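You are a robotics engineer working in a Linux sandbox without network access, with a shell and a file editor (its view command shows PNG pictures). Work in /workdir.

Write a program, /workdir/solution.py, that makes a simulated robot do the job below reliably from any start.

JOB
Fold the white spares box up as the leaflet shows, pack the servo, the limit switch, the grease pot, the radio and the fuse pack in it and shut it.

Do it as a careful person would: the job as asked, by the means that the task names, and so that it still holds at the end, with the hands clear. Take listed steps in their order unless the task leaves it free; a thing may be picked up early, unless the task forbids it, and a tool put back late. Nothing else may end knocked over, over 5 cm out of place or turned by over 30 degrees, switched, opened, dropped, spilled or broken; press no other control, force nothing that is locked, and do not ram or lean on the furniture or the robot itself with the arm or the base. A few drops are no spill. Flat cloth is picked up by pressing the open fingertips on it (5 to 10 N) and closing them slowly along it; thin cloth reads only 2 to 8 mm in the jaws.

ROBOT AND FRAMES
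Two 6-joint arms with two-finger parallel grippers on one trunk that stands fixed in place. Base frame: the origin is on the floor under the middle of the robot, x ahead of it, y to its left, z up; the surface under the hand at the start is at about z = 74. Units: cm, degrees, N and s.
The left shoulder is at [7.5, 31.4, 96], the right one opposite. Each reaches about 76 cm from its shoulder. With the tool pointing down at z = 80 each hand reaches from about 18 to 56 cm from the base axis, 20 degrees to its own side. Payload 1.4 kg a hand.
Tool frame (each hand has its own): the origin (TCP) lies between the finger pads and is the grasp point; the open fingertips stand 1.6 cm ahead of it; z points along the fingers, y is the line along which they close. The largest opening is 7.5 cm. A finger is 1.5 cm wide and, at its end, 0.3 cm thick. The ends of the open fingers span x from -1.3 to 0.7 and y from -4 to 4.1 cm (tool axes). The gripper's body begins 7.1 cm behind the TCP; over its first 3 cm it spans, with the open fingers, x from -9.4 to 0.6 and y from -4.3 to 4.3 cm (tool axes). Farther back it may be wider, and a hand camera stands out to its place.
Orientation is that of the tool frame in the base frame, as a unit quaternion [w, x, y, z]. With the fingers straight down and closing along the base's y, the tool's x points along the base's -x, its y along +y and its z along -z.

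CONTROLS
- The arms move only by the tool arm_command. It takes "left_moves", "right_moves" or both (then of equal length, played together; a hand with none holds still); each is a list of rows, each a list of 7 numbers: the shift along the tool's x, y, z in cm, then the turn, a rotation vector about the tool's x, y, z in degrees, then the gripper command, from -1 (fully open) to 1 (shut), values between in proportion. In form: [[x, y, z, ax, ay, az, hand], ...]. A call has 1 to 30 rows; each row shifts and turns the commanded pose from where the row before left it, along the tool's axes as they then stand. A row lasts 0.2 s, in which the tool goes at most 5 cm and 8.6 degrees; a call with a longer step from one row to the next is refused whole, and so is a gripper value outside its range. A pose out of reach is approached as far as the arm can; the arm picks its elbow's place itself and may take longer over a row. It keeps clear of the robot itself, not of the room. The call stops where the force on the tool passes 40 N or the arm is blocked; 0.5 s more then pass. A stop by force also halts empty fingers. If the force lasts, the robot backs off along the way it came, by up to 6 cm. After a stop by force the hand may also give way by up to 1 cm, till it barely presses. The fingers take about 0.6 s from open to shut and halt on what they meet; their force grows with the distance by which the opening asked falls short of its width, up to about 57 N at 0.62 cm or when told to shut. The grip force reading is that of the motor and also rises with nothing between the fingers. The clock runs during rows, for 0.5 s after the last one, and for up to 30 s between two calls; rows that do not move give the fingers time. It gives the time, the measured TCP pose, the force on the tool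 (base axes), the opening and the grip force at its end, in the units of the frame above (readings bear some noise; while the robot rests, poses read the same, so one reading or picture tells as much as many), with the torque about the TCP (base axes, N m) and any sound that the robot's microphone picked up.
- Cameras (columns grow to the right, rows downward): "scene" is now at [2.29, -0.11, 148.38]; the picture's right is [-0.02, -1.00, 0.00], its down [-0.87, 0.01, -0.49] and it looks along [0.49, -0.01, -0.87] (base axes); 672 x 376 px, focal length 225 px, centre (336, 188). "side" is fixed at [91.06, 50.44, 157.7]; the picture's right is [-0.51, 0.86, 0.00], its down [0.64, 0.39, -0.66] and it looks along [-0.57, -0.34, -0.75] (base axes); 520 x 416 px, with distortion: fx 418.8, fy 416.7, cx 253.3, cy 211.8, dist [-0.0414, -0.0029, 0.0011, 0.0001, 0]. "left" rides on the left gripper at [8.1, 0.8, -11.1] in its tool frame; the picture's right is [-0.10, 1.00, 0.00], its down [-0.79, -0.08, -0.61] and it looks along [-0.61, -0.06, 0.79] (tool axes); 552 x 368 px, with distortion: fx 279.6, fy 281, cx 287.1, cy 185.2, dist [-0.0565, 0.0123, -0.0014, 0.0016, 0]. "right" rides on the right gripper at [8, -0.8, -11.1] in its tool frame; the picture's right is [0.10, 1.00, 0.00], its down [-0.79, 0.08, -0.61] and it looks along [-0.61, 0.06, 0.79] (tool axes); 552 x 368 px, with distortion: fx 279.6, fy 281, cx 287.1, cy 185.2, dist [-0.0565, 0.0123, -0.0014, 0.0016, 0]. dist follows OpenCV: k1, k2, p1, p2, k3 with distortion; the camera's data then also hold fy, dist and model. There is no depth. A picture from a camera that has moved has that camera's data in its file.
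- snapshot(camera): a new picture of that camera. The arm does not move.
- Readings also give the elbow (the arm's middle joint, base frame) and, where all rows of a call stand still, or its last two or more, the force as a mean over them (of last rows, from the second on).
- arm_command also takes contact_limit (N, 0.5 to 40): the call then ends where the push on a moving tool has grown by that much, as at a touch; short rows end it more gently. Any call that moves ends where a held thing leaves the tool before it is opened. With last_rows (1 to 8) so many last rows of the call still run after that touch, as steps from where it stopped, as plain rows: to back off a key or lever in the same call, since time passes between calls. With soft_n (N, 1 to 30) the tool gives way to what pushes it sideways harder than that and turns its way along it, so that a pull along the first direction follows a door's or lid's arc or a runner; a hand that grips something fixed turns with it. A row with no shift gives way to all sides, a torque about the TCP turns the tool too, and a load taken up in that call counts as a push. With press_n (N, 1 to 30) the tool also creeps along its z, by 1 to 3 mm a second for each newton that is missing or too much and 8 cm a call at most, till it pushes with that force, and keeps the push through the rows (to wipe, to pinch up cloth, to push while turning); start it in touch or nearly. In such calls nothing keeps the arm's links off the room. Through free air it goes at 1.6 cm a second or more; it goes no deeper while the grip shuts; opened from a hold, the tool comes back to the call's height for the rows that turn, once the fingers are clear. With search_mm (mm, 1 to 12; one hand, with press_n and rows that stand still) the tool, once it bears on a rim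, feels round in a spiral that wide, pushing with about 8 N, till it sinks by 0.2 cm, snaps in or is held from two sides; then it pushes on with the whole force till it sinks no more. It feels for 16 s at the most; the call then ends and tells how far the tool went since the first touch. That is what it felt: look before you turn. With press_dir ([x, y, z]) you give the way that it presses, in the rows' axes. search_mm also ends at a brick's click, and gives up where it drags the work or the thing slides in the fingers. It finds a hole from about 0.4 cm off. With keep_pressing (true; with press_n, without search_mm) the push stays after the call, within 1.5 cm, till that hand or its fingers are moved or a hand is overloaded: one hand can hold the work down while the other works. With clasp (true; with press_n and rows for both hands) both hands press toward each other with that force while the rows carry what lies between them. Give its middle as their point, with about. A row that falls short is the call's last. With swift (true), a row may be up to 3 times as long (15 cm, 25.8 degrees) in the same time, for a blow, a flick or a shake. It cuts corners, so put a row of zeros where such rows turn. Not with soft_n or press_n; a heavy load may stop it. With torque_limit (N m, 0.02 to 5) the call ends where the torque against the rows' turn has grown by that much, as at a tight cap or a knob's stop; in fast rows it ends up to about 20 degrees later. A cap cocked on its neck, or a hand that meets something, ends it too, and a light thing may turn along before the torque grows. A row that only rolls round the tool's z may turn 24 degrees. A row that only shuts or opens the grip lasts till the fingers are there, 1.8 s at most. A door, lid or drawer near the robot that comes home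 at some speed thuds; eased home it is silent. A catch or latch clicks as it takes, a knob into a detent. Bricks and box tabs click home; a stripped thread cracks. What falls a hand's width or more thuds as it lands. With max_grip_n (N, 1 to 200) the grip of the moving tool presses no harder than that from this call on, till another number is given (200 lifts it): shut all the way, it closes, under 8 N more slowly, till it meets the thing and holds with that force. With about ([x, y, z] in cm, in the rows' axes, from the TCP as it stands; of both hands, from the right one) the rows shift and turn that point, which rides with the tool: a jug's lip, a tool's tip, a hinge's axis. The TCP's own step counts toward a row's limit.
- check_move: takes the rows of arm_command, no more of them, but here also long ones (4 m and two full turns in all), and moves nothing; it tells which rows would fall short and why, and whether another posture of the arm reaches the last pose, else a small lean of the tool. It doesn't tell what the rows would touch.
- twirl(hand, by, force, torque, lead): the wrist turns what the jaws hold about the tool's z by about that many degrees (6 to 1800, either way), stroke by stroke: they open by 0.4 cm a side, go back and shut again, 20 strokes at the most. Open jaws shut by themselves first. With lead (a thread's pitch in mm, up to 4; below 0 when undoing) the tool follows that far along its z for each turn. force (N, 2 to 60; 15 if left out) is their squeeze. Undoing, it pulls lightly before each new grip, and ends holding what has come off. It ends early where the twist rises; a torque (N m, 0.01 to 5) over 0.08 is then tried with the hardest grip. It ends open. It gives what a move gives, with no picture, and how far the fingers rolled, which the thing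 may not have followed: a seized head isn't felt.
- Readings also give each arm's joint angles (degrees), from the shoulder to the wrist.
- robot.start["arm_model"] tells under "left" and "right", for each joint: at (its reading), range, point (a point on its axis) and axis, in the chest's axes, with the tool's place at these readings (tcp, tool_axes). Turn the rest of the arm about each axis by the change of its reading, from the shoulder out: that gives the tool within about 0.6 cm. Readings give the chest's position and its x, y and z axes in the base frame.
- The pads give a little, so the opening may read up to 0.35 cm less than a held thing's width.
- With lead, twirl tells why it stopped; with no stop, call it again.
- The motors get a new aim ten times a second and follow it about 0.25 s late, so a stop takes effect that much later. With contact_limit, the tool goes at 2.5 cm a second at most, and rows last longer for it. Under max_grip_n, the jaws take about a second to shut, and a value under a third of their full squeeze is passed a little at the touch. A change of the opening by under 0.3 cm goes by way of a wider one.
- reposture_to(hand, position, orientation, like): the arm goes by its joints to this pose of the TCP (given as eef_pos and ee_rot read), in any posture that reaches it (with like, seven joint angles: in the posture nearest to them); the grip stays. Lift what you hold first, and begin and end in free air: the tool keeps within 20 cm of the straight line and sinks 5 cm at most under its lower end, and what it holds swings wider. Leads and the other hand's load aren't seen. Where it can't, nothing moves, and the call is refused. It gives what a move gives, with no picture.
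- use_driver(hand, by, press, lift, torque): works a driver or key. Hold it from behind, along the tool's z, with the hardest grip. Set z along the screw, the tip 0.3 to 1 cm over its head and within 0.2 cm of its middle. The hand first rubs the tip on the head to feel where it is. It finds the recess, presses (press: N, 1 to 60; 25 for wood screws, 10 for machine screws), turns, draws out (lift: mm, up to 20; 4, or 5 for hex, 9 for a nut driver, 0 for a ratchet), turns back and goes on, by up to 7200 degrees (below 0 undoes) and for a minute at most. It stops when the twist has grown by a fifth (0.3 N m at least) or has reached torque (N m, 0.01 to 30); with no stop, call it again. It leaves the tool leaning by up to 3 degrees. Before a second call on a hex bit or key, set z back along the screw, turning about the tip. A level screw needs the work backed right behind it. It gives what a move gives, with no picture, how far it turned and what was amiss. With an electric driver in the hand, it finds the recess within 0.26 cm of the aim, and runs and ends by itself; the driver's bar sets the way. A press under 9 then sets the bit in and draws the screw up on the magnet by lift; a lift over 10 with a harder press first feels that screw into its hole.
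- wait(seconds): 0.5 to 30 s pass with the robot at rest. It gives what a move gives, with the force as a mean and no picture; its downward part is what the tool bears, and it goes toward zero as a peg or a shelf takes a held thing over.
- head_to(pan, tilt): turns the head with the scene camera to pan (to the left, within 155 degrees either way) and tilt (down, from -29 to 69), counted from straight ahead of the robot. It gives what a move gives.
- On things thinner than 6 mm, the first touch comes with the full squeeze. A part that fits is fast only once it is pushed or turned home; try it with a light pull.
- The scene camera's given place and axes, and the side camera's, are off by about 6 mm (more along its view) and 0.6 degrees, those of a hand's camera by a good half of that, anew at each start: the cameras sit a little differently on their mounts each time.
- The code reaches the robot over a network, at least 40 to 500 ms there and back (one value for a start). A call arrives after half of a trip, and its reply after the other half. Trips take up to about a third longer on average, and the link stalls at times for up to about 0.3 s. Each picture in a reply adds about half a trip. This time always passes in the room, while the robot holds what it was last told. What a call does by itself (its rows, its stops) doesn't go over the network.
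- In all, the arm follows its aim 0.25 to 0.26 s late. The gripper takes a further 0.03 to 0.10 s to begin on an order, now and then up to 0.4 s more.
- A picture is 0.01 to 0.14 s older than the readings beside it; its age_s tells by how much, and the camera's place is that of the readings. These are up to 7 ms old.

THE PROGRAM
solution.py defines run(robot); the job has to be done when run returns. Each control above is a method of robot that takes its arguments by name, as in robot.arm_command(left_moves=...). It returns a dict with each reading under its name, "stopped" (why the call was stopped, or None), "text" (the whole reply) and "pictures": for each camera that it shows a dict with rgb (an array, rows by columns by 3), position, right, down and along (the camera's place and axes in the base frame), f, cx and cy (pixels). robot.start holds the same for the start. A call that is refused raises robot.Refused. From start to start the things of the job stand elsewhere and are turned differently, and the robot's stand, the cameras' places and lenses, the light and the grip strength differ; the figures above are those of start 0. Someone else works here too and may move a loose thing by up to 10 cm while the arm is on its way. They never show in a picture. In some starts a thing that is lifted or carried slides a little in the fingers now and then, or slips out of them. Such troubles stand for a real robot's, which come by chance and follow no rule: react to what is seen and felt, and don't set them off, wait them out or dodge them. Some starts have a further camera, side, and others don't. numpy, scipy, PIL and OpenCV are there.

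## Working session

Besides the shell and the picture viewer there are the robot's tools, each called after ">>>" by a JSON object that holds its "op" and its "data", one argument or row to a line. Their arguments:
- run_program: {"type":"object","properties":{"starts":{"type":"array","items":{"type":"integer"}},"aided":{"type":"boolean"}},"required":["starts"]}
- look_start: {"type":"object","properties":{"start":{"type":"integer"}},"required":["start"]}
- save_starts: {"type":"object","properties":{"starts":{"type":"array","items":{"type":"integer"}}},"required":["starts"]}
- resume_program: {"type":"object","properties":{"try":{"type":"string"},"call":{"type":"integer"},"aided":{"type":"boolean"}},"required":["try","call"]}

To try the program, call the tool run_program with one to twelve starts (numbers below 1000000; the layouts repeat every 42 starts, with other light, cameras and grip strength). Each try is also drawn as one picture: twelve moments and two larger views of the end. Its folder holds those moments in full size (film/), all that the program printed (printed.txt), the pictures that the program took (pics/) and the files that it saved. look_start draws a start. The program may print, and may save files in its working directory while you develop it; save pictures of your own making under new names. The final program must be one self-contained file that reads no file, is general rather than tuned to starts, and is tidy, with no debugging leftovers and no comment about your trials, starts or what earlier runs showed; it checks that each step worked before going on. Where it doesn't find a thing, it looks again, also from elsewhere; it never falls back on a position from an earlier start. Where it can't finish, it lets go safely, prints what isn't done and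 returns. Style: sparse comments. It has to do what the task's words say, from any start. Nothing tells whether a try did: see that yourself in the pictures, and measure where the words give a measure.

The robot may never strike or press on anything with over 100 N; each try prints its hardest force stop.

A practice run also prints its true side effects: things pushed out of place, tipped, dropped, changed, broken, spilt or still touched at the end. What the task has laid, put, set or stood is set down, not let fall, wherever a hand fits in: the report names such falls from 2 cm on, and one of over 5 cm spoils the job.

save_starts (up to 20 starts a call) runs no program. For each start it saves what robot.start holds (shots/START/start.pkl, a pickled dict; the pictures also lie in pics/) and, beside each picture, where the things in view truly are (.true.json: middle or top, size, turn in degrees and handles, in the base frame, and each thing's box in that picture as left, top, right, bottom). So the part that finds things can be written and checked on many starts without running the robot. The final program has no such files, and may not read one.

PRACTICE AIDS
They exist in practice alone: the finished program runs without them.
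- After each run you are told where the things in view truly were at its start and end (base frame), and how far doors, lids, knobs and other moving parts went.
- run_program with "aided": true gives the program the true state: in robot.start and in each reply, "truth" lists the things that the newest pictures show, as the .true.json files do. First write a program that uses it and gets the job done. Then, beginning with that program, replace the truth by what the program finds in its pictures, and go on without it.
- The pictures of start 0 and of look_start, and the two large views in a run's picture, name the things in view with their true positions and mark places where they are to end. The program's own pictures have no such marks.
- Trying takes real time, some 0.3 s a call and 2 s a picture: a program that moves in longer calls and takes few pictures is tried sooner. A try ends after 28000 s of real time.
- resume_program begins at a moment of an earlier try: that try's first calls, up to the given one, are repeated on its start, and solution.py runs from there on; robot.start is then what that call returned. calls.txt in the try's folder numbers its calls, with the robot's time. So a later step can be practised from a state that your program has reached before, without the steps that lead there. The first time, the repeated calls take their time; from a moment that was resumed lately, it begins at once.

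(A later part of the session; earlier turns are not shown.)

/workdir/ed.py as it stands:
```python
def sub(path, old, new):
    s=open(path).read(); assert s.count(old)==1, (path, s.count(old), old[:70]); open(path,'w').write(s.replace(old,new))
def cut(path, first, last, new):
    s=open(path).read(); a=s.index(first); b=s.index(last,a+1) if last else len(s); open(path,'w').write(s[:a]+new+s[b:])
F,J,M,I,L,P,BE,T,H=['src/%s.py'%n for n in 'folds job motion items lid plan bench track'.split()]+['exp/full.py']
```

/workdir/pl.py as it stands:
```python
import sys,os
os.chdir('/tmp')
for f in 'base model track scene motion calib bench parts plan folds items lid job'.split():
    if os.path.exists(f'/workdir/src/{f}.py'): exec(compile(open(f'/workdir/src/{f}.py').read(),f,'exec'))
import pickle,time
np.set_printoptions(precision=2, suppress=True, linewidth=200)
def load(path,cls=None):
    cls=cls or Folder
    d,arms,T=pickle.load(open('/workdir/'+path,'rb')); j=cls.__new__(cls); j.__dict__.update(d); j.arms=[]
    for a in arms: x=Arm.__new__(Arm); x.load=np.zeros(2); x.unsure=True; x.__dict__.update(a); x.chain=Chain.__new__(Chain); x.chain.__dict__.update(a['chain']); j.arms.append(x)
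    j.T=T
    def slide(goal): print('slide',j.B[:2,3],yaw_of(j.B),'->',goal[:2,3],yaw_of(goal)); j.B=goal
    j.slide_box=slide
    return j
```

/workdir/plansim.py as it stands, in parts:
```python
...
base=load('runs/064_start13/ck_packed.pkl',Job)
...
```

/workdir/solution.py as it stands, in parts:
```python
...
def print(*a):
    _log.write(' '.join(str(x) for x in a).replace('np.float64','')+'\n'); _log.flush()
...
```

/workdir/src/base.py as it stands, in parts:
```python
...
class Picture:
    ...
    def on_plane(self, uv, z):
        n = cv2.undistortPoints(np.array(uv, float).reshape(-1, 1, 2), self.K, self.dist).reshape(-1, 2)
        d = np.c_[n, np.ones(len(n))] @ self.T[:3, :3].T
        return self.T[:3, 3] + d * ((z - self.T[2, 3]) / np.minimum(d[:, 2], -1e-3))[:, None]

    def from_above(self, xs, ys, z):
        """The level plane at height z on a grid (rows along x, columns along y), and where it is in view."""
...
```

```bash
cd /workdir && cat src/base.py src/bench.py && sed -n 240,262p src/motion.py && cat exp/h.py
```

```text
"""Folds the white spares box from its flat blank, packs five parts in it and shuts it."""
import functools
import itertools
import re

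import cv2
import numpy as np
from scipy import ndimage
from scipy.optimize import least_squares
from scipy.spatial.transform import Rotation

HANDS = ('left', 'right')
TABLE = 74.0
DOWN = np.diag([-1.0, 1.0, -1.0])


class Trouble(Exception):
    """A step that could not be done."""


def vec(*a):
    return np.array(a, float)


def unit(v):
    return np.asarray(v, float) / np.linalg.norm(v)


def cos(degrees):
    return np.cos(np.radians(degrees))


def sin(degrees):
    return np.sin(np.radians(degrees))


def bearing(y, x):
    return np.degrees(np.arctan2(y, x))


def wrap(degrees, period=360):
    return (degrees + period / 2) % period - period / 2


def rot(v):
    """The matrix of a rotation vector in degrees."""
    return cv2.Rodrigues(np.radians(np.asarray(v, float)))[0]


def unrot(R):
    return np.degrees(Rotation.from_matrix(R).as_rotvec())


def pose(R=None, p=(0, 0, 0)):
    T = np.eye(4)
    if R is not None:
        T[:3, :3] = R
    T[:3, 3] = p
    return T


def shift(x, y, z):
    return pose(None, (x, y, z))


def planar(x, y, yaw, z=0.0):
    return pose(rot((0, 0, yaw)), (x, y, z))


def yaw_of(T):
    return bearing(T[1, 0], T[0, 0])


def nudge(x):
    return pose(rot(x[:3]), x[3:6])


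def inv(T):
    return pose(T[:3, :3].T, -T[:3, :3].T @ T[:3, 3])


def apply(T, X):
    return np.asarray(X, float) @ T[:3, :3].T + T[:3, 3]


def turn_about(point, v):
    R = rot(v)
    return pose(R, np.asarray(point, float) - R @ point)


def blend(A, B, s):
    return pose(A[:3, :3] @ rot(s * unrot(A[:3, :3].T @ B[:3, :3])), A[:3, 3] + s * (B[:3, 3] - A[:3, 3]))


def apart(A, B):
    """The distance and the angle between two poses."""
    return np.linalg.norm(B[:3, 3] - A[:3, 3]), np.linalg.norm(unrot(A[:3, :3].T @ B[:3, :3]))


class Chain:
    """The kinematics of an arm: an upright joint, three parallel ones and a two-joint wrist."""

    def __init__(self, model, chest):
        self.used = [i for i, a in enumerate(model['axis']) if np.linalg.norm(a) > 0.5]
        self.at = np.array(model['at'], float)[self.used]
        self.lo, self.hi = np.array(model['range'], float)[self.used].T
        self.points = apply(chest, np.array(model['point'])[self.used])
        self.axes = np.array([chest[:3, :3] @ unit(model['axis'][i]) for i in self.used])
        self.tool = chest @ pose(Rotation.from_matrix(np.array(model['tool_axes']).T).as_matrix(), model['tcp'])
        normal, bend, roll = self.axes[[1, 4, 5]]
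        self.square = self.at.copy()
        self.square[4] += wrap(bearing(-normal @ roll, normal @ np.cross(bend, roll)), 180)
        T, points, axes = self.frames(self.square)
        wrist = points[5] + axes[5] * ((points[4] - points[5]) @ axes[5])
        self.wrist = apply(inv(T), wrist)
        self.heading = bearing(-axes[1][0], axes[1][1])
        back = rot((0, 0, -self.heading))
        self.plane = [complex(*(back @ (p - points[0]))[[0, 2]]) for p in (*points[1:4], wrist)]
        self.straight = self.square[2] - np.angle((self.plane[1] - self.plane[0]) / (self.plane[2] - self.plane[1]), deg=True)
        self.basis = Rotation.from_matrix(back @ np.array([axes[1], axes[4], np.cross(axes[1], axes[4])]).T).as_matrix()
        self.roll_sign = np.sign(axes[5] @ np.cross(axes[1], axes[4]))
        self.rest = (back @ T[:3, :3]).T @ self.basis

    def frames(self, q):
        T, points, axes = np.eye(4), [], []
        for p, a, d in zip(self.points, self.axes, q - self.at):
            points.append(apply(T, p))
            axes.append(T[:3, :3] @ a)
            T = T @ turn_about(p, a * d)
        return T @ self.tool, np.array(points), np.array(axes)

    def forward(self, q):
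        return self.frames(q)[0]

    def inverse(self, T):
        """Joint angles for an array of tool poses, and the room in degrees that is left to the nearest limit."""
        R = T[..., :3, :3]
        W = T[..., :3, 3] + R @ self.wrist - self.points[0]
        heading = bearing(W[..., 1], W[..., 0])
        c, s = cos(heading)[..., None], sin(heading)[..., None]
        M = np.stack([c * R[..., 0, :] + s * R[..., 1, :], c * R[..., 1, :] - s * R[..., 0, :], R[..., 2, :]], -2)
        M = self.basis.T @ M @ self.rest
        pitch = bearing(-M[..., 1, 2], M[..., 2, 2])
        bend = np.degrees(np.arcsin(np.clip(M[..., 0, 2], -1, 1)))
        roll = bearing(-M[..., 0, 1], M[..., 0, 0]) * self.roll_sign
        shoulder, elbow, hand, wrist = self.plane
        span = np.hypot(W[..., 0], W[..., 1]) + 1j * W[..., 2] - shoulder
        span = span - (wrist - hand) * np.exp(-1j * np.radians(pitch))
        a, b, d = abs(elbow - shoulder), abs(hand - elbow), np.abs(span)
        upper = np.angle(span) + np.arccos(np.clip((a * a + d * d - b * b) / (2 * a * d), -1, 1))
        lower = np.angle(span - a * np.exp(1j * upper))
        first = wrap(np.degrees(np.angle(elbow - shoulder) - upper))
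        second = wrap(np.degrees(np.angle(hand - elbow) - lower))
        turn = wrap(heading - self.heading) * np.sign(self.axes[0][2])
        q = wrap(self.square + np.stack([turn, first, second - first, pitch - second, bend, roll], -1))
        return q, np.minimum(np.minimum(q - self.lo, self.hi - q).min(-1), 5 * (a + b - 0.6 - d))


class Picture:
    def __init__(self, data):
        self.rgb = np.asarray(data['rgb'])
        self.K = np.array([[data['f'], 0, data['cx']], [0, data.get('fy', data['f']), data['cy']], [0, 0, 1.0]])
        self.dist = np.array(data.get('dist', np.zeros(5)), float)
        R = Rotation.from_matrix(np.array([data['right'], data['down'], data['along']]).T).as_matrix()
        self.given = pose(R, data['position'])
        self.T = self.given
        self.balls = []

    def pixels(self, C):
        """The pixels of points in the camera's frame."""
        z = np.maximum(C[..., 2], 0.5)
        x, y = C[..., 0] / z, C[..., 1] / z
        k1, k2, p1, p2 = self.dist[:4]
        r = np.minimum(x * x + y * y, 2.5)
        g = 1 + r * (k1 + k2 * r)
        u = x * g + 2 * p1 * x * y + p2 * (r + 2 * x * x)
        v = y * g + 2 * p2 * x * y + p1 * (r + 2 * y * y)
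        return np.stack([self.K[0, 0] * u + self.K[0, 2], self.K[1, 1] * v + self.K[1, 2]], -1)

    def project(self, X, T=None):
        return self.pixels(apply(inv(self.T if T is None else T), X))

    def on_plane(self, uv, z):
        n = cv2.undistortPoints(np.array(uv, float).reshape(-1, 1, 2), self.K, self.dist).reshape(-1, 2)
        d = np.c_[n, np.ones(len(n))] @ self.T[:3, :3].T
        return self.T[:3, 3] + d * ((z - self.T[2, 3]) / np.minimum(d[:, 2], -1e-3))[:, None]

    def from_above(self, xs, ys, z):
        """The level plane at height z on a grid (rows along x, columns along y), and where it is in view."""
        X = np.stack([*np.meshgrid(xs, ys, indexing='ij'), np.full((len(xs), len(ys)), z)], -1)
        C = apply(inv(self.T), X)
        uv = self.pixels(C).astype(np.float32)
        h, w = self.rgb.shape[:2]
        seen = (C[..., 2] > 1) & (uv > 0).all(-1) & (uv < (w - 1, h - 1)).all(-1)
        return cv2.remap(self.rgb, uv, None, cv2.INTER_LINEAR).astype(np.float32), seen


class Bench(Rig):
    """The robot together with what it knows of the box."""

    def __init__(self, robot):
        super().__init__(robot)
        self.B = None
        self.angles = {name: 0.0 for name in HINGES}
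        self.edge = 0.0

    def rest_pose(self, arm):
        return hand_pose(np.eye(4), (25, 48 * arm.side, TABLE + 23), arm.side, twist=115 * arm.side)

    def height(self):
        """A height over the table that clears the box and the parts."""
        return max(4.0, 2 + footprint(self.angles)[:, 2].max())

    def parked(self, arm):
        return apart(arm.goal, self.rest_pose(arm))[0] < 3

    def park(self, *arms):
        goals = {arm: self.rest_pose(arm) for arm in arms or self.arms if not self.parked(arm) or arm.unsure}
        if goals:
            self.travel(goals, max(16, self.height()), OPEN)

    def find_blank(self):
        for pan, tilt in ((0, 57), (15, 50), (-15, 64)):
            self.take(self.robot.head_to(pan=pan, tilt=tilt))
            view = View(self.picture(), (0.6, 0.6))
            fit = max((Fit([view], B, {}, slide=3, reaches=(5, 3, 2)) for B in blank_guesses(view.picture)),
                      key=lambda f: f.merit)
            if fit.share() > 0.6:
                return fit.B
        raise Trouble('the flat box was not found')

    def sight_from_hands(self, B):
        """Looks at the blank from many postures of both arms, and at the fingertips in the same pictures."""
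        sightings, tips = [], []
        for arm in self.arms:
            pictures = []
            for goal in survey_poses(arm, B, 7):
                self.travel({arm: goal}, 5)
                pictures.append(self.picture(arm))
                seen = sight_blank(pictures[-1], B)
                if seen:
                    sightings.append((arm, arm.q, pictures[-1].given, *seen))
            mount = inv(arm.read) @ pictures[-1].given
            pixels = sight_tips(pictures, mount, arm.width)
            if pixels is not None:
                tips.append((arm, pictures[0], mount, arm.width, pixels))
            self.park(arm)
        return sightings, tips

    def survey(self):
        """Finds the blank and calibrates both arms and the head's camera on it."""
        self.park()
        B = self.find_blank()
        for _ in range(3):
            sightings, tips = self.sight_from_hands(B)
            before, B = B, self.find_blank()
            if apart(before, B)[0] < 1 and all(sum(s[0] is arm for s in sightings) >= 4 for arm in self.arms):
                break
        else:
            raise Trouble('the hand cameras did not make out the blank')
        self.B = calibrate(self.arms, sightings, tips, B)
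        view = View(self.picture(), (0.7, 0.7))
        view.picture.T = self.B @ inv(B) @ view.picture.given
        self.scene_error = inv(view.picture.given) @ Fit([view], self.B, {}, slide=0.01, reaches=(5, 3, 2)).cameras[0]
        view.picture.T = view.picture.given @ self.scene_error
        self.edge = table_edge(view.picture, self.B)

    def interpret(self, views, changed, slide):
        """Lays the box on the views: first its pose, by the panels that haven't moved, then the hinges that have."""
        moved = {n for name in changed for n in family(name)}
        among = [n for n in NAMES if n not in moved]
        angles = dict(self.angles)
        guesses = [self.B] + slid_poses(views if slide < 3 else views[-1:], self.B, angles, slide, 3 * slide + 2, among)
        if slide >= 3:
            guesses += [slid_poses(views, B, angles, 1.2, 4, among)[0] for B in guesses[1:]]
        fit = max((Fit(views, B, angles, slide=1.5, reaches=(6, 3), among=among) for B in guesses), key=lambda f: f.merit)
        doubts = {n: 8 if n in changed else 2.5 for n in angles if n in changed or angles[n] > 2}
        options = likely_angles(views, fit.B, angles, changed) if changed else [angles]
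        return max((Fit(views, fit.B, a, doubts, slide=0.5, reaches=(5, 3, 3)) for a in options), key=lambda f: f.worth(changed))

    def make_out(self, views, changed, slide):
        fit = self.interpret(views, changed, slide)
        if fit.share() < 0.7:
            fit = max(fit, self.interpret(views, changed, 7), key=lambda f: f.merit - 5 * apart(f.B, self.B)[0])
        return fit

    def look(self, *arms, changed=None, slide=1.5):
        """Updates the box's pose and angles. changed gives the range in which each moved hinge may now stand."""
        changed = changed or {}
        views = [View(self.picture(arm), (0.25, 0.12)) for arm in arms] + [View(self.picture(), (0.12, 0.2))]
        self.seen(views, changed, slide)
        fit = self.make_out(views, changed, slide)
        idle = [arm for arm in self.arms if not arm.busy and not self.parked(arm)]
        if idle and (fit.share() < 0.6 or any(fit.share(family(name), 12) < 0.68 for name in changed)):
            self.park(*idle)
            views[-1] = View(self.picture(), (0.12, 0.2))
            self.seen(views, changed, slide)
            fit = self.make_out(views, changed, slide)
        if fit.share() < 0.42:
            raise Trouble('the box was not made out')
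        self.B, self.angles = planar(*fit.B[:2, 3], yaw_of(fit.B), TABLE), fit.angles
        return fit
        way = kept[1:] + [blend(B, goal, 1 - (1 - i / n) ** 1.6) for i in range(n + 1)]
        return rows + [(T, arm.opening if width is None else width, np.zeros(2)) for T in way]

    def pin_aim(self, arm, goal=None):
        """Rows are steps from the commanded pose; after a stop this makes that pose known again, here or at a near goal."""
        arm.start_afresh()
        if goal is not None:
            arm.goal = goal
            arm.aim = arm.command()
        x, y, z, w = map(float, Rotation.from_matrix(arm.aim[:3, :3]).as_quat())
        try:
            self.take(self.robot.reposture_to(hand=arm.hand, position=arm.aim[:3, 3].tolist(), orientation=[w, x, y, z],
                                              like=list(arm.joints)))
            arm.unsure = False
        except self.robot.Refused as e:
            print('REFUSED', e)
            arm.start_afresh()

    def travel(self, goals, height, width=None):
        """Takes each arm to its goal over everything that is lower than height."""
        for _ in range(3):
            for arm in goals:
                arm.trim = np.zeros(3)


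import pickle, json, time, os
np.set_printoptions(precision=2, suppress=True, linewidth=200)
SHORT={'lid flap':'flap','back wall':'back','front wall':'front','inner wall':'inner','wall top':'top','left side':'side-','right side':'side+','left back ear':'back ear-','right back ear':'back ear+','left front ear':'front ear-','right front ear':'front ear+','left lid wing':'wing-','right lid wing':'wing+','lid':'lid'}
_log=open('log.txt','w')
_t0=time.time()
def print(*a):
    _log.write(' '.join(str(x) for x in a).replace('np.float64','')+'\n'); _log.flush()
class Spy:
    def __init__(s,robot): s._r=robot; s.start=robot.start; s.Refused=robot.Refused; s.calls=0; s.T={}; s.last=robot.start; s.eat(robot.start)
    def eat(s,r):
        s.last=r; s.fresh=set(); s.time=r.get('time',getattr(s,'__dict__').get('time',0))
        for t in r.get('truth') or []:
            n=t['name']
            if n=='white spares box': s.T['box']=(t['centre'],t['yaw'],t['tilt']); s.fresh.add('box')
            elif n.startswith('white spares box ') and 'now' in t: s.T[SHORT[n[17:]]]=t['now']; s.fresh.add(SHORT[n[17:]])
            else: s.T[n]=t
        if 'top' in s.T and 'inner' in s.T:
            s.T['roll']=s.T['top']+s.T['inner']
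            if {'top','inner'}&s.fresh: s.fresh.add('roll')
    def __getattr__(s,n):
        f=getattr(s._r,n)
        def call(**k):
            r=f(**k); s.calls+=1; s.eat(r)
            if n=='arm_command':
                short=[l for l in r['text'].split('\n') if l.startswith(('left hand','right hand'))]
                odd=[l for l in r['text'].split('\n') if 'sound' in l.lower() or 'click' in l.lower() or 'thud' in l.lower() or 'heard' in l.lower()]
                if odd: print('   ♪',s.calls,odd)
                if r['stopped'] or short: print('   !!',s.calls,str(r['stopped'])[:110],short and short[0][:200])
            return r
        return call
def _note(self,arm):
    return ','.join(f"{self.robot.T.get(n,-99):.0f}" for n in self.watch)+f"/{arm.squeeze:.0f}/{arm.width:.2f}/{arm.force[2]:.0f}"
Bench.note=_note; Bench.watch=()
def tv(j,*names): return ','.join(f"{j.robot.T.get(n,-99):.0f}"+('' if n in j.robot.fresh else '?') for n in names or j.watch)
def report(j,tag='',fit=None):
    T=j.robot.T; s=f"[{j.robot.calls} {time.time()-_t0:.0f}r] {tag} B=({j.B[0,3]:.1f},{j.B[1,3]:.1f},{yaw_of(j.B):.1f})"
    if 'box' in T: s+=f" true({T['box'][0][0]},{T['box'][0][1]},{T['box'][1]:.0f}"+(f" z{T['box'][0][2]} tilt{T['box'][2]})" if T['box'][2] else ')')
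    s+=' '+' '.join(f"{n}={a:.0f}/{tv(j,n)}" for n,a in j.angles.items() if abs(a)>2 or abs(T.get(n,0))>2)
    print(s+(f' share {fit.share():.2f}' if fit else ''))
def save(j,tag,quiet=False):
    d={k:v for k,v in j.__dict__.items() if k not in('robot','arms')}
    pickle.dump((d,[{**a.__dict__,'chain':a.chain.__dict__} for a in j.arms],j.robot.T),open(f'ck_{tag}.pkl','wb')); quiet or print('checkpoint',tag,'call',j.robot.calls)
def restore(cls,robot,path,calls=0):
    d,arms,T=pickle.load(open('/workdir/'+path,'rb')); j=cls.__new__(cls); j.heard=''; j.__dict__.update(d); j.robot=Spy(robot); j.robot.calls=calls; j.arms=[]
    for a in arms: x=Arm.__new__(Arm); x.load=np.zeros(2); x.unsure=True; x.__dict__.update(a); x.chain=Chain.__new__(Chain); x.chain.__dict__.update(a['chain']); j.arms.append(x)
    j.robot.T={**T,**j.robot.T}; return j
def snap(j,*cams):
    for c in cams: j.robot.snapshot(camera=c)
ITEMS=['servo','limit switch','grease pot','radio','fuse pack']
def cheat(j):
    j.loose={n:planar(*j.robot.T[n]['centre'][:2],j.robot.T[n]['yaw'],TABLE) for n in ITEMS if n in j.robot.T}; j.claim_space()
    for a in j.arms: a.busy=False
def _seen(j,views,changed,slide):
    pickle.dump(dict(views=[(v.picture.__dict__,v.doubt) for v in views],B=j.B,angles=j.angles,changed=changed,slide=slide,T=dict(j.robot.T),fresh=set(j.robot.fresh)),open(f'look_{j.robot.calls:03d}.pkl','wb'))
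Bench.seen=_seen
class Stop(Exception): pass
def check(j,tag,fit):
    report(j,tag,fit); T=j.robot.T
    bad=[n for n,a in j.angles.items() if n in j.robot.fresh and abs(a-T[n])>9]
    if bad or fit.share()<0.5: raise Stop(str(bad))
def guarded(f):
    def run(robot):
        try: f(robot)
        except (Stop,Trouble) as e: print('STOP',type(e).__name__,e)
    return run

def sync(j):
    """after a resume: take the state from the truth"""
    for a in j.arms:
        a.update(j.robot.last); d=apart(a.aim,a.read); print('aim-read',a.hand,np.array(d))
        if d[0]>1.5 or d[1]>3: a.start_afresh()
    fresh=set()
    for c in ('scene','left','right'): j.robot.snapshot(camera=c); fresh|=j.robot.fresh
    T=j.robot.T; j.angles={n:float(T.get(n,0)) if n in fresh else j.angles.get(n,0.0) for n in HINGES}
    j.B=planar(T['box'][0][0]-0.9,T['box'][0][1],T['box'][1],TABLE)
    j.look(slide=2.5)
_look=Bench.look
def _look2(j,*a,**k):
    f=_look(j,*a,**k); report(j,'look '+' '.join(x.hand for x in a)+' '+','.join(k.get('changed') or ()),f); return f
Bench.look=_look2

KNOWN=('time','left_','right_','chest','head pan','left joints','right joints')
def sounds(j): return [l for l in j.robot.last['text'].split('\n') if not l.startswith(KNOWN)]
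import sys
_trace=open('trace.txt','w')
_take=Rig.take
def _take2(j,reply):
    before=[a.read for a in j.arms]; widths=[a.width for a in j.arms]
    _take(j,reply)
    f=sys._getframe(1); names=[]
    while f and len(names)<2:
        if f.f_code.co_name not in ('play','go','jaws','<lambda>','run'): names.append(f.f_code.co_name)
        f=f.f_back
    s=f"{j.robot.calls} {'<'.join(names)[:22]:22s} {tv(j)}"
    for a,b,w in zip(j.arms,before,widths):
        if apart(a.read,b)[0]>0.02 or abs(a.width-w)>0.02 or abs(a.force[2])>7:
            F=getattr(j,'frame',None); F=(j.B if j.B is not None else np.eye(4))@(np.eye(4) if F is None else F)
            p=apply(inv(F)@a.now,TIP); e=p-apply(inv(F)@a.goal,TIP)
            s+=f" |{a.hand[0]} p{p[0]:.1f},{p[1]:.1f},{p[2]:.2f} e{e[0]:.1f},{e[1]:.1f},{e[2]:.1f} w{a.width:.2f} g{a.squeeze:.0f} F"+','.join(f'{x:.0f}' for x in a.force@F[:3,:3])
    _trace.write(s+(' STOP' if reply.get('stopped') else '')+' '+(reply.get('heard') or '')+'\n'); _trace.flush()
    return reply
Rig.take=_take2

def truly(j,n):
    t=j.robot.T.get(n)
    if not t: return ''
    p=apply(inv(j.B),t['centre']); return f"true {t['centre']} yaw {t['yaw']} tilt {t.get('tilt')} box({p[0]:.1f},{p[1]:.1f})"
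_close=Packer.close_look
def _close2(j,arm,name,P):
    m,Q=sight_part(j.picture(arm),name,P[:3,3],12,0.15)
    print(f"[{j.robot.calls}] close {arm.hand} {name} merit {m:.2f} ({Q[0,3]:.1f},{Q[1,3]:.1f},{yaw_of(Q):.0f}) exp ({P[0,3]:.1f},{P[1,3]:.1f},{yaw_of(P):.0f})",truly(j,name))
    return Q if m>0.55 else None
Packer.close_look=_close2
```

```bash
cd /workdir && cat src/job.py && grep -n "#" src/*.py | head -80
```

```text
EARS = {'back ear-': (158, 88), 'back ear+': (158, 88), 'front ear-': (142, 75), 'front ear+': (142, 75)}  # bent to, rests at


class Job(Closer):
    def stages(self):
        return [('find the blank and the parts', self.take_in), ('fold up the side walls', self.fold_sides),
                ('fold in the ears', self.fold_ears), ('fold up the front wall and tuck it in', self.fold_front),
                ('fold up the wings and the flap', self.fold_lid), ('pack the parts', self.pack_parts),
                ('raise the back wall', self.fold_back), ('shut the lid', self.shut_lid)]

    def take_in(self):
        self.survey()
        self.loose = {name: self.spot(name) for name in PARTS}
        self.claim_space()

    def raise_flaps(self, flaps):
        """Folds up each flap, given with how far to bend it and where it may rest; those in reach come first."""
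        while flaps:
            name = self.easiest({name: [sweeping_ways(name, self.angles)] for name in flaps})
            self.raise_flap(name, *flaps.pop(name))

    def fold_sides(self):
        self.raise_flaps({'side+': (142, 74), 'side-': (142, 74)})

    def ear_steps(self, name, arm):
        """One hand turns the ear, while the other one holds the card down well away from it."""
        end = 'front' if arm is self.front_arm() else 'back'
        depths = (20.5, 22) if name.startswith(end) else (36, 38)
        return ear_ways(arm, name, self.angles, EARS[name][0]), holding_ways(self.other(arm), end, depths)

    def fold_ears(self):
        front, back = self.front_arm(), self.back_arm()
        goes = []
        for _ in range(14):
            names = [name for name, (_, enough) in EARS.items() if self.angles[name] < enough - 2.5 * min(goes.count(name), 4)]
            if not names:
                return
            jobs = [(name, back) for name in names if 'back' in name] + [(name, front) for name in names]
            options = {job: self.ear_steps(*job) for job in jobs}
            job = self.easiest(options)
            self.fold_ear(job[0], *self.choose(*options[job]))
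            goes.append(job[0])
        raise Trouble('the ears did not fold in')

    def fold_front(self):
        arm = self.front_arm()
        holds, tucks = holding_ways(self.other(arm), 'front', (22, 24.5)), tucking_ways(arm)
        for _ in range(12):
            front, roll, lifts = self.angles['front'], self.angles['roll'], lifting_ways(arm, self.angles)
            if front < 8 and roll < 15:
                self.raise_flap('roll', 0, 15, later=[holds, lifts, tucks])
            elif front + roll < 115 and (front < 30 or roll < 46):
                self.lift_front(*self.choose(lifts, holds, later=[tucks]))
            elif self.tuck_roll(*self.choose(tucks, holds)):
                self.seat_top(self.choose(seating_ways(arm)))
                self.release(arm)
                self.look(arm)
                return
        raise Trouble('the tabs of the front wall did not click in')

    def fold_lid(self):
        self.raise_flaps({'wing+': (167, 89), 'wing-': (167, 89), 'flap': (122, 55)})

    def pack_parts(self):
        for _ in range(2):
            for name in PARTS:
                if name not in self.packed or leeway(name, self.packed[name], self.angles) < -0.1:
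                    self.packed.pop(name, None)
                    self.pack(name)

    def fold_back(self):
        front, back = self.front_arm(), self.back_arm()
        for _ in range(5):
            if self.slope() > 30:
                return
            low = self.slope() < 8
            ways = hoisting_ways(back, self.angles) if low else raising_ways(back, self.angles)
            later = [raising_ways(back, self.angles), closing_ways(back, {'back': 40, 'lid': 0}), guiding_ways(front, self.angles)]
            way, hold = self.choose(ways, seating_ways(front), later=later)
            self.seat_top(hold)
            (self.hoist if low else self.raise_back)(way)
            self.park(back)
            self.release(front)
            self.park()
            self.look(changed={'back': (0, 40 if low else 80), 'lid': (-10, 30)})
        raise Trouble('the back wall did not come up')

    def look_at_lid(self):
        """Finds the lid's slope. Near the end of its way, a fit for each slope tells shut from ajar."""
        self.angles.update(back=80, lid=30)
        self.park()
        self.take(self.robot.wait(seconds=10))
        views = self.look(changed={'back': (30, 90), 'lid': (0, 95)}).views
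        if self.slope() > 140:
            fits = []
            for slope in (150, 156, 160, 164, 168, 172, 180):
                angles = {**self.angles, 'back': 88, 'lid': slope - 88, 'flap': 88, 'wing+': 90, 'wing-': 90}
                fits.append(max((Fit(views, B, angles, slide=1, reaches=(4, 3, 2))
                                 for B in [self.B] + slid_poses(views, self.B, angles, 1.5, 5, None)), key=lambda f: f.merit))
            self.angles.update(back=88, lid=max(fits, key=Fit.share).angles['lid'])

    def shut_lid(self):
        ajar = False
        for _ in range(6):
            guides = guiding_ways(self.front_arm(), self.angles)
            if ajar:
                self.press_home(self.choose(guides))
            else:
                self.angles['lid'] = min(self.angles['lid'], 50)
                self.tuck_flap(*self.choose(closing_ways(self.back_arm(), self.angles), guides))
            self.look_at_lid()
            if self.slope() > 174:
                return
            ajar = self.slope() > 162 and not ajar
        raise Trouble('the lid did not stay shut')

    def give_up(self):
        """Lets go of whatever the hands hold, and takes them away."""
        for arm in self.arms:
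            if self.parked(arm):
                continue
            arm.start_afresh()
            if arm.squeeze > 10 and arm.width > 1.4:
                self.go(arm, shift(0, 0, TABLE + 1.5 - arm.now[2, 3]) @ arm.goal, speed=2.5, contact_limit=12)
            self.jaws(arm, min(arm.width + 2, OPEN), max_grip_n=200)
            self.go(arm, shift(0, 0, 6) @ arm.goal, speed=5)
        self.park()


def run(robot):
    job = Job(robot)
    stages = job.stages()
    try:
        while stages:
            stages[0][1]()
            del stages[0]
        print('The box is folded, packed and shut.')
    except (Trouble, robot.Refused) as trouble:
        print(f'Stopped, as {trouble}. Not done:', '; '.join(text for text, _ in stages))
        try:
            job.give_up()
        except (Trouble, robot.Refused):
            print('The hands could not be taken to their resting places.')
src/folds.py:3:LEVEL = -2.5  # the roll that puts one fingertip on the card and the other on the table
src/folds.py:4:TOED = -5.0  # the same, with the tip on the table sure to touch
src/folds.py:5:GRIPPED = 0.12  # shut jaws read wider than this with card between them
src/folds.py:387:            self.angles['roll'] = min(self.angles['roll'], 7)  # too low for the jaws: it has to be prised up further
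src/items.py:300:            self.loose[POT] = self.B @ self.packed.pop(POT)  # it takes up the room, and is set down anew
src/job.py:3:EARS = {'back ear-': (158, 88), 'back ear+': (158, 88), 'front ear-': (142, 75), 'front ear+': (142, 75)}  # bent to, rests at
src/motion.py:5:STIFFNESS = vec(470, 620, 450, 60, 24, 21)  # of the joints, in N cm a degree
src/parts.py:4:PARTS = {  # the body's length, width and height; its label; its length and width with all that sticks out
src/plan.py:3:BENT = 33  # an arm whose elbow is straighter than this presses and holds its height poorly
src/plan.py:48:        self.inset = 6.5  # how far the middle of the floor stays from the table's edge
```

```bash
cd /workdir && ls runs/080_start95 | grep -v "^ck_\|^look_" ; sed -n 1,8p runs/080_start95/calls.txt | cut -c1-600; ls runs/080_start95/pics | head -5; cat exp/full.py | head -70
```

```text
calls.txt
film
film.png
log.txt
pics
printed.txt
solution.py
trace.txt
1 1.4 s reposture_to
2 2.3 s reposture_to
3 5.2 s arm_command
4 6.7 s head_to
5 6.8 s snapshot
6 14.3 s arm_command
7 15.8 s arm_command
8 16.1 s snapshot
000_left.json
000_left.png
000_right.json
000_right.png
000_scene.json
_eat=Spy.eat
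def _eat2(s,r):
    old={n:(s.T[n][0] if n=='box' else s.T[n]['centre']) for n in ITEMS+['box'] if n in s.T}
    _eat(s,r)
    for n,p in old.items():
        q=s.T[n][0] if n=='box' else s.T[n]['centre']
        d=np.linalg.norm(np.subtract(p,q))
        if d>2.5 and s.__dict__.get('doing') not in (n,'slide'): print('   MOVED',s.calls,n,p,q)
Spy.eat=_eat2
def _wrap(name,f):
    g=getattr(Job,name)
    def h(j,*a,**k):
        f(j,*a,**k); return g(j,*a,**k)
    setattr(Job,name,h)
def _w(j,*names,frame=None,doing=None): j.watch=names; j.frame=frame; j.robot.doing=doing
def _sweep(j,way,most):
    n=way.touches[0]; _w(j,*((n,) if n!='roll' else ('top','inner')),frame=way.H)
    print(f'[{j.robot.calls}] sweep {n} {way.arm.hand} at {way.angle:.0f} side {way.side} pitch {way.pitch} top {way.top} spot {way.H[:2,3]}')
_wrap('sweep',_sweep)
_wrap('slide_box',lambda j,g:(_w(j,doing='slide'),print(f'[{j.robot.calls}] slide to ({g[0,3]:.1f},{g[1,3]:.1f},{yaw_of(g):.0f})')))
_wrap('fold_ear',lambda j,n,w,h:(_w(j,n,'side'+n[-1]),print(f'[{j.robot.calls}] ear {n} {w.arm.hand}')))
_wrap('lift_front',lambda j,w,h:(_w(j,'front','top','inner','front ear+','front ear-',frame=hinge_frame('front')),print(f'[{j.robot.calls}] lift front')))
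_wrap('tuck_roll',lambda j,w,h:(_w(j,'front','top','inner','front ear+','front ear-',frame=hinge_frame('front')),print(f'[{j.robot.calls}] tuck')))
_wrap('seat_top',lambda j,w:(_w(j,'front','top','inner'),print(f'[{j.robot.calls}] seat')))
_wrap('shift_part',lambda j,n,p,m:print(f'NOTE shift {n[:5]} {m[0]:.0f},{m[1]:.0f}'))
_wrap('grasp',lambda j,n,p:(_w(j,doing=n),print(f'[{j.robot.calls}] grasp {n} {p.arm.hand} {p.kind}')))
_wrap('unblock',lambda j,n:print('NOTE unblock'))
_wrap('press_home',lambda j,n:print('NOTE press_home'))
_cp=Job.check_parts
def _cp2(j):
    old=dict(j.loose); _cp(j)
    for n in old:
        if apart(old[n],j.loose[n])[0]>0.01: print('NOTE refreshed',n,old[n][:2,3],j.loose[n][:2,3],truly(j,n)[:28])
Job.check_parts=_cp2
for _n in ('hoist','raise_back','tuck_flap'):
    _wrap(_n,lambda j,*a,_n=_n:(_w(j,'top','back','lid','flap','wing+','wing-','back ear+','back ear-',frame=hinge_frame('back') if _n=='tuck_flap' else None),print(f'[{j.robot.calls}] {_n}')))
class Abort(Exception): pass
_tuck=Job.tuck_flap
def _tuck2(j,push,guide):
    print('NOTE path','B' if len(push.widths)>8 and 1.4<push.widths[-7]<1.8 else 'A','cost',round(push.cost,1))
    if not SABOTAGE or j.__dict__.get('sabotaged') or int(abs(j.robot.start['left_eef_pos'][1])*100+0.5)%3==0: return _tuck(j,push,guide)
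    j.sabotaged=True; go=j.go; last=j.B@push.poses[-1]
    def go2(arm,*goals,**k):
        if arm is push.arm and len(goals)==1 and isinstance(goals[0],tuple) and np.allclose(goals[0][0],last): raise Abort()
        return go(arm,*goals,**k)
    j.go=go2
    try: _tuck(j,push,guide)
    except Abort:
        print('NOTE sabotage',tv(j)); j.take(j.robot.wait(seconds=12)); poses=j.B@guide.poses
        go(guide.arm,poses[3],speed=6); j.back_off(push,80); go(guide.arm,poses[0],speed=8)
    del j.go
Job.tuck_flap=_tuck2
SABOTAGE=False
_look3=Bench.look
def _look4(j,*a,**k):
    f=_look3(j,*a,**k); save(j,str(j.robot.calls),True); return f
Bench.look=_look4
RESUME=None; UNTIL=8
def run(robot):
    global _t0
    if RESUME:
        def far(r): return sum(apart(a['read'],reading(robot.start,a['hand']))[0] for a in pickle.load(open(f'/workdir/runs/{r[0]}/ck_{r[1]}.pkl','rb'))[1])
        r=min(RESUME,key=far); print('resume',r,far(r),time.strftime('%H:%M:%S'))
        j=restore(Job,robot,f'runs/{r[0]}/ck_{r[1]}.pkl',r[1])
        for a in j.arms: a.update(j.robot.last)
        globals().get('before',lambda j:None)(j)
    else: j=Job(Spy(robot)); j.stage=0
    try:
        for text,stage in j.stages()[j.stage:UNTIL]:
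            stage(); j.stage+=1; print('==== DONE',j.stage,text,j.robot.calls,time.strftime('%H:%M'),'cpu',round(time.process_time())); save(j,str(j.robot.calls),True)
```

```bash
cd /workdir && cp -r src old/src_0115 && python3 - <<'E'
from ed import *
sub(M,"""        except self.robot.Refused as e:
            print('REFUSED', e)
""","""        except self.robot.Refused:
""")
E
cat > bf <<'E'
#!/bin/bash
cd /workdir; cat src/{base,model,track,scene,motion,calib,bench,parts,plan,folds,items,lid,job}.py | grep -v "self.seen(" > solution.py; python3 -m py_compile solution.py && wc solution.py
E
chmod +x bf && ./bf && python3 -m pyflakes solution.py 2>/dev/null; grep -n "print(\|open(\|truth\|\.note\b\|watch" solution.py; python3 - <<'E'
import ast,builtins,re
s=open('/workdir/solution.py').read()
t=ast.parse(s)
# attributes called on self that are not defined anywhere
defs={n.name for n in ast.walk(t) if isinstance(n,(ast.FunctionDef,ast.ClassDef))}
sets={n.attr for n in ast.walk(t) if isinstance(n,ast.Attribute) and isinstance(n.ctx,ast.Store)}
use={n.attr for n in ast.walk(t) if isinstance(n,ast.Attribute) and isinstance(n.value,ast.Name) and n.value.id=='self'}
print('undefined self.',use-defs-sets)
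names={n.id for n in ast.walk(t) if isinstance(n,ast.Name) and isinstance(n.ctx,ast.Load)}
stored={n.id for n in ast.walk(t) if isinstance(n,ast.Name) and isinstance(n.ctx,ast.Store)}|{a.arg for n in ast.walk(t) if isinstance(n,ast.arguments) for a in n.args+n.kwonlyargs+[x for x in (n.vararg,n.kwarg) if x]}
print('undefined names',names-stored-defs-set(dir(builtins)))
print('unused defs',[d for d in defs if len(re.findall(r'\b'+d+r'\b',s))<2])
print('unused consts',[n.targets[0].id for n in t.body if isinstance(n,ast.Assign) and isinstance(n.targets[0],ast.Name) and len(re.findall(r'\b'+n.targets[0].id+r'\b',s))<2])
E
```

```text
  2342  15055 117140 solution.py
280:def footprint(angles):
935:        return max(4.0, 2 + footprint(self.angles)[:, 2].max())
1163:        P = apply(self.B, footprint({}))
1190:        rim = footprint(self.angles)
1820:        arm, P, rim = pick.arm, self.loose[name], footprint(self.angles)
1860:        spot, rim = self.loose[name][:2, 3], footprint(self.angles)[::3]
1888:        rim, part = footprint(self.angles), {name: self.loose[name]}
2336:        print('The box is folded, packed and shut.')
2338:        print(f'Stopped, as {trouble}. Not done:', '; '.join(text for text, _ in stages))
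2342:            print('The hands could not be taken to their resting places.')
undefined self. {'__dict__'}
undefined names {'cv2', 'itertools', 'Rotation', 're', 'least_squares', 'functools', 'ndimage', 'np'}
unused defs ['run', 'on_plane']
unused consts ['DOWN']
```

```bash
cd /workdir && grep -n "on_plane\|DOWN" src/*.py exp/h.py exp/full.py plansim.py lk.py pl.py | head; python3 - <<'E'
from ed import *
sub('src/base.py',"DOWN = np.diag([-1.0, 1.0, -1.0])\n","")
cut('src/base.py',"    def on_plane(self, uv, z):","    def from_above(","")
E
./bf; grep -n "__dict__" solution.py
```

```text
src/base.py:14:DOWN = np.diag([-1.0, 1.0, -1.0])
src/base.py:183:    def on_plane(self, uv, z):
  2336  15015 116818 solution.py
1118:        self.__dict__.update(details)
```

>>> {"op": "run_program", "data": {
  "starts": [1014,1017,1018,1022,1024,1025,1026,1029,1034,1037,1038,1041],
  "aided": false
}}

```text
start 1014: the program ran to its end; ended at 1656 s after 915 calls; force stops 0; side effects: none; picture: runs/081_start1014/film.png
truly, at the start (base frame, cm): white spares box middle [48.0, -5.0, 74.1], turned 1.0 degrees; servo middle [35.8, -33.9, 75.0], turned -122.0 degrees; white spares box inside top [48.0, -4.8, 74.3], turned 1.0 degrees; limit switch middle [46.3, -32.3, 74.9], turned 33.0 degrees; grease pot middle [53.5, -33.1, 75.2], turned -126.0 degrees; radio middle [72.8, 30.9, 75.0], turned 52.0 degrees; fuse pack middle [42.2, 41.6, 75.1], turned 47.0 degrees; battery cell middle [43.5, -58.0, 75.7], turned -90.0 degrees; battery cell middle [43.5, -52.5, 75.7], turned -90.0 degrees; gear motor middle [43.0, -64.5, 75.9], turned -90.0 degrees; line sensor middle [44.0, -46.5, 75.8], turned -90.0 degrees; parts board middle [48.5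, -56.5, 75.0], turned -90.0 degrees; long spacer middle [55.0, -54.8, 76.3], turned -90.0 degrees; rover wheel middle [54.0, -65.5, 77.6], turned -172.0 degrees; long spacer middle [55.0, -59.0, 76.3], turned -90.0 degrees; long spacer middle [55.0, -50.6, 76.3], turned -90.0 degrees
truly, at the end (base frame, cm): white spares box middle [39.6, -8.6, 74.1], turned 2.0 degrees; servo middle [35.7, -13.8, 75.3], turned -179.0 degrees; white spares box inside top [39.6, -8.4, 74.3], turned 2.0 degrees; limit switch middle [44.0, -13.5, 75.2], turned -178.0 degrees; grease pot middle [39.7, -8.5, 75.5], turned 58.0 degrees; radio middle [34.7, -6.8, 75.3], turned -86.0 degrees; fuse pack middle [44.3, -4.5, 75.4], turned -87.0 degrees; line sensor middle [44.0, -46.5, 75.8], turned -90.0 degrees; battery cell middle [43.5, -52.5, 75.7], turned -90.0 degrees; battery cell middle [43.5, -58.0, 75.7], turned -90.0 degrees; gear motor middle [43.0, -64.5, 75.9], turned -90.0 degrees; parts board middle [48.5, -56.5, 75.0], turned -90.0 degrees; long spacer middle [55.0, -46.4, 76.3], turned -90.0 degrees; long spacer middle [55.0, -50.6, 76.3], turned -90.0 degrees; long spacer middle [55.0, -54.8, 76.3], turned -90.0 degrees; white spares box left front ear middle [34.2, -17.6, 76.6], turned to 89.6 degrees (shut 90.0, open 0.0)
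truly, parts that move: white spares box lid flap turns from 90 (shut) to 0 (open) degrees: 0 at the start, 0 to 123.1 on the way, 86.6 at the end; white spares box left lid wing turns from 90 (shut) to 0 (open) degrees: 0 at the start, 0 to 161.5 on the way, 91.6 at the end; white spares box lid turns from 90 (shut) to 0 (open) degrees: 0 at the start, -1.4 to 93.2 on the way, 93.2 at the end; white spares box right lid wing turns from 90 (shut) to 0 (open) degrees: 0 at the start, 0 to 160.4 on the way, 95 at the end; white spares box left back ear turns from 90 (shut) to 0 (open) degrees: 0 at the start, 0 to 157.9 on the way, 89.8 at the end; white spares box back wall turns from 90 (shut) to 0 (open) degrees: -0 at the start, -8.9 to 90.5 on the way, 87.7 at the end; white spares box right back ear turns from 90 (shut) to 0 (open) degrees: 0 at the start, 0 to 155.2 on the way, 89.8 at the end; white spares box left side turns from 90 (shut) to 0 (open) degrees: 0 at the start, 0 to 129.3 on the way, 89.2 at the end
The box is folded, packed and shut.

start 1017: the program ran to its end; ended at 1920 s after 910 calls; force stops 0; side effects: none; picture: runs/081_start1017/film.png
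truly, at the start (base frame, cm): white spares box middle [49.1, 7.4, 74.1], turned 33.0 degrees; servo middle [40.9, -19.5, 75.0], turned 22.0 degrees; white spares box inside top [49.0, 7.6, 74.3], turned 33.0 degrees; limit switch middle [74.2, -16.5, 74.9], turned -107.0 degrees; grease pot middle [52.0, -18.9, 75.2], turned 6.0 degrees; radio middle [41.2, 50.1, 75.0], turned 98.0 degrees; fuse pack middle [52.1, 48.2, 75.1], turned 29.0 degrees; battery cell middle [43.5, -43.0, 75.7], turned -90.0 degrees; gear motor middle [43.0, -49.5, 75.9], turned -90.0 degrees; battery cell middle [43.5, -37.5, 75.7], turned -90.0 degrees; white spares box left lid wing middle [28.1, 21.3, 74.1], turned to 0.0 degrees (shut 90.0, open 0.0); white spares box lid middle [36.7, 26.5, 74.1], turned to -0.0 degrees (shut 90.0, open 0.0); white spares box back wall middle [42.8, 17.2, 74.1], turned to -0.0 degrees (shut 90.0, open 0.0); white spares box left back ear middle [33.5, 11.1, 74.1], turned to 0.0 degrees (shut 90.0, open 0.0); line sensor middle [44.0, -31.5, 75.8], turned -90.0 degrees; white spares box lid flap middle [31.0, 35.5, 74.1], turned to 0.0 degrees (shut 90.0, open 0.0)
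truly, at the end (base frame, cm): white spares box middle [39.3, -10.0, 74.2], turned 1.0 degrees; servo middle [40.8, -21.8, 75.0], turned 12.0 degrees; white spares box inside top [39.3, -9.9, 74.3], turned 1.0 degrees; limit switch middle [74.2, -16.5, 74.9], turned -107.0 degrees; grease pot middle [52.0, -18.9, 75.2], turned 6.0 degrees; radio middle [41.2, 50.1, 75.0], turned 98.0 degrees; fuse pack middle [52.1, 48.2, 75.1], turned 29.0 degrees; gear motor middle [43.0, -49.5, 75.9], turned -90.0 degrees; battery cell middle [43.5, -43.0, 75.7], turned -90.0 degrees; battery cell middle [43.5, -37.5, 75.7], turned -90.0 degrees; line sensor middle [44.0, -31.5, 75.8], turned -90.0 degrees; parts board middle [48.5, -41.5, 75.0], turned -90.0 degrees; white spares box lid flap middle [39.0, 22.1, 76.0], turned to 68.7 degrees (shut 90.0, open 0.0); rover wheel middle [54.0, -50.5, 77.6], turned -172.0 degrees; white spares box left front ear middle [33.6, -18.9, 76.7], turned to 89.6 degrees (shut 90.0, open 0.0); white spares box wall top middle [39.3, -18.9, 79.1], turned to 86.5 degrees (shut 90.0, open 0.0)
truly, parts that move: white spares box left lid wing turns from 90 (shut) to 0 (open) degrees: 0 at the start, 0 to 154.3 on the way, 91.3 at the end; white spares box lid turns from 90 (shut) to 0 (open) degrees: -0 at the start, -0.6 to 2.6 on the way, 0 at the end; white spares box back wall turns from 90 (shut) to 0 (open) degrees: -0 at the start, -3.2 to 5.9 on the way, -0 at the end; white spares box left back ear turns from 90 (shut) to 0 (open) degrees: 0 at the start, -0.1 to 155.8 on the way, 88.8 at the end; white spares box lid flap turns from 90 (shut) to 0 (open) degrees: 0 at the start, 0 to 119.4 on the way, 68.7 at the end; white spares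 box right lid wing turns from 90 (shut) to 0 (open) degrees: 0 at the start, 0 to 156.5 on the way, 92.7 at the end; white spares box right back ear turns from 90 (shut) to 0 (open) degrees: 0 at the start, 0 to 156.4 on the way, 89.2 at the end; white spares box right side turns from 90 (shut) to 0 (open) degrees: 0 at the start, 0 to 131 on the way, 89 at the end
Stopped, as the servo is out of reach. Not done: pack the parts; raise the back wall; shut the lid

start 1018: the program ran to its end; ended at 1996 s after 908 calls; force stops 0; side effects: none; picture: runs/081_start1018/film.png
truly, at the start (base frame, cm): white spares box middle [43.2, 4.8, 74.1], turned 14.0 degrees; servo middle [34.3, -28.9, 75.0], turned 135.0 degrees; white spares box inside top [43.2, 5.0, 74.3], turned 14.0 degrees; limit switch middle [36.7, -19.7, 74.9], turned 120.0 degrees; grease pot middle [43.6, -20.0, 75.2], turned 162.0 degrees; radio middle [52.0, 41.1, 75.0], turned -84.0 degrees; fuse pack middle [40.7, 48.5, 75.1], turned 166.0 degrees; white spares box left lid wing middle [27.9, 24.8, 74.1], turned to 0.0 degrees (shut 90.0, open 0.0); white spares box lid middle [37.8, 26.9, 74.1], turned to 0.0 degrees (shut 90.0, open 0.0); white spares box back wall middle [40.4, 16.1, 74.1], turned to -0.0 degrees (shut 90.0, open 0.0); white spares box left back ear middle [29.7, 13.4, 74.1], turned to 0.0 degrees (shut 90.0, open 0.0); white spares box lid flap middle [35.3, 37.2, 74.1], turned to 0.0 degrees (shut 90.0, open 0.0); line sensor middle [39.0, -41.5, 75.8], turned -90.0 degrees; white spares box right lid wing middle [47.6, 29.6, 74.1], turned to 0.0 degrees (shut 90.0, open 0.0); battery cell middle [38.5, -47.5, 75.7], turned -90.0 degrees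; white spares box right back ear middle [51.2, 18.7, 74.1], turned to 0.0 degrees (shut 90.0, open 0.0)
truly, at the end (base frame, cm): white spares box middle [37.8, -9.6, 74.1], turned -13.0 degrees; servo middle [32.7, -12.2, 75.3], turned -104.0 degrees; white spares box inside top [37.9, -9.4, 74.3], turned -13.0 degrees; limit switch middle [41.3, -15.4, 75.2], turned 167.0 degrees; grease pot middle [38.4, -10.3, 75.5], turned 46.0 degrees; radio middle [43.8, -7.1, 75.3], turned 77.0 degrees; fuse pack middle [33.9, -4.2, 75.4], turned 74.0 degrees; battery cell middle [38.5, -47.5, 75.7], turned -90.0 degrees; battery cell middle [38.5, -53.0, 75.7], turned -90.0 degrees; line sensor middle [39.0, -41.5, 75.8], turned -90.0 degrees; gear motor middle [38.0, -59.5, 75.9], turned -90.0 degrees; parts board middle [43.5, -51.5, 75.0], turned -90.0 degrees; long spacer middle [50.0, -49.8, 76.3], turned -90.0 degrees; long spacer middle [50.0, -45.6, 76.3], turned -90.0 degrees; long spacer middle [50.0, -54.0, 76.3], turned -90.0 degrees; rover wheel middle [49.0, -60.5, 77.6], turned -172.0 degrees
truly, parts that move: white spares box left lid wing turns from 90 (shut) to 0 (open) degrees: 0 at the start, 0 to 156.1 on the way, 88.8 at the end; white spares box lid turns from 90 (shut) to 0 (open) degrees: 0 at the start, -1.7 to 41.4 on the way, 24.7 at the end; white spares box back wall turns from 90 (shut) to 0 (open) degrees: -0 at the start, -15 to 91.4 on the way, 65.9 at the end; white spares box left back ear turns from 90 (shut) to 0 (open) degrees: 0 at the start, 0 to 157.4 on the way, 91.7 at the end; white spares box lid flap turns from 90 (shut) to 0 (open) degrees: 0 at the start, 0 to 109.9 on the way, 109.9 at the end; white spares box right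 lid wing turns from 90 (shut) to 0 (open) degrees: 0 at the start, 0 to 132 on the way, 72.8 at the end; white spares box right back ear turns from 90 (shut) to 0 (open) degrees: 0 at the start, -0.1 to 153.1 on the way, 89.4 at the end; white spares box right side turns from 90 (shut) to 0 (open) degrees: 0 at the start, 0 to 130.8 on the way, 88.8 at the end
The box is folded, packed and shut.

start 1022: the program ran to its end; ended at 1764 s after 855 calls; force stops 1, the hardest at 40 N; side effects: none; picture: runs/081_start1022/film.png
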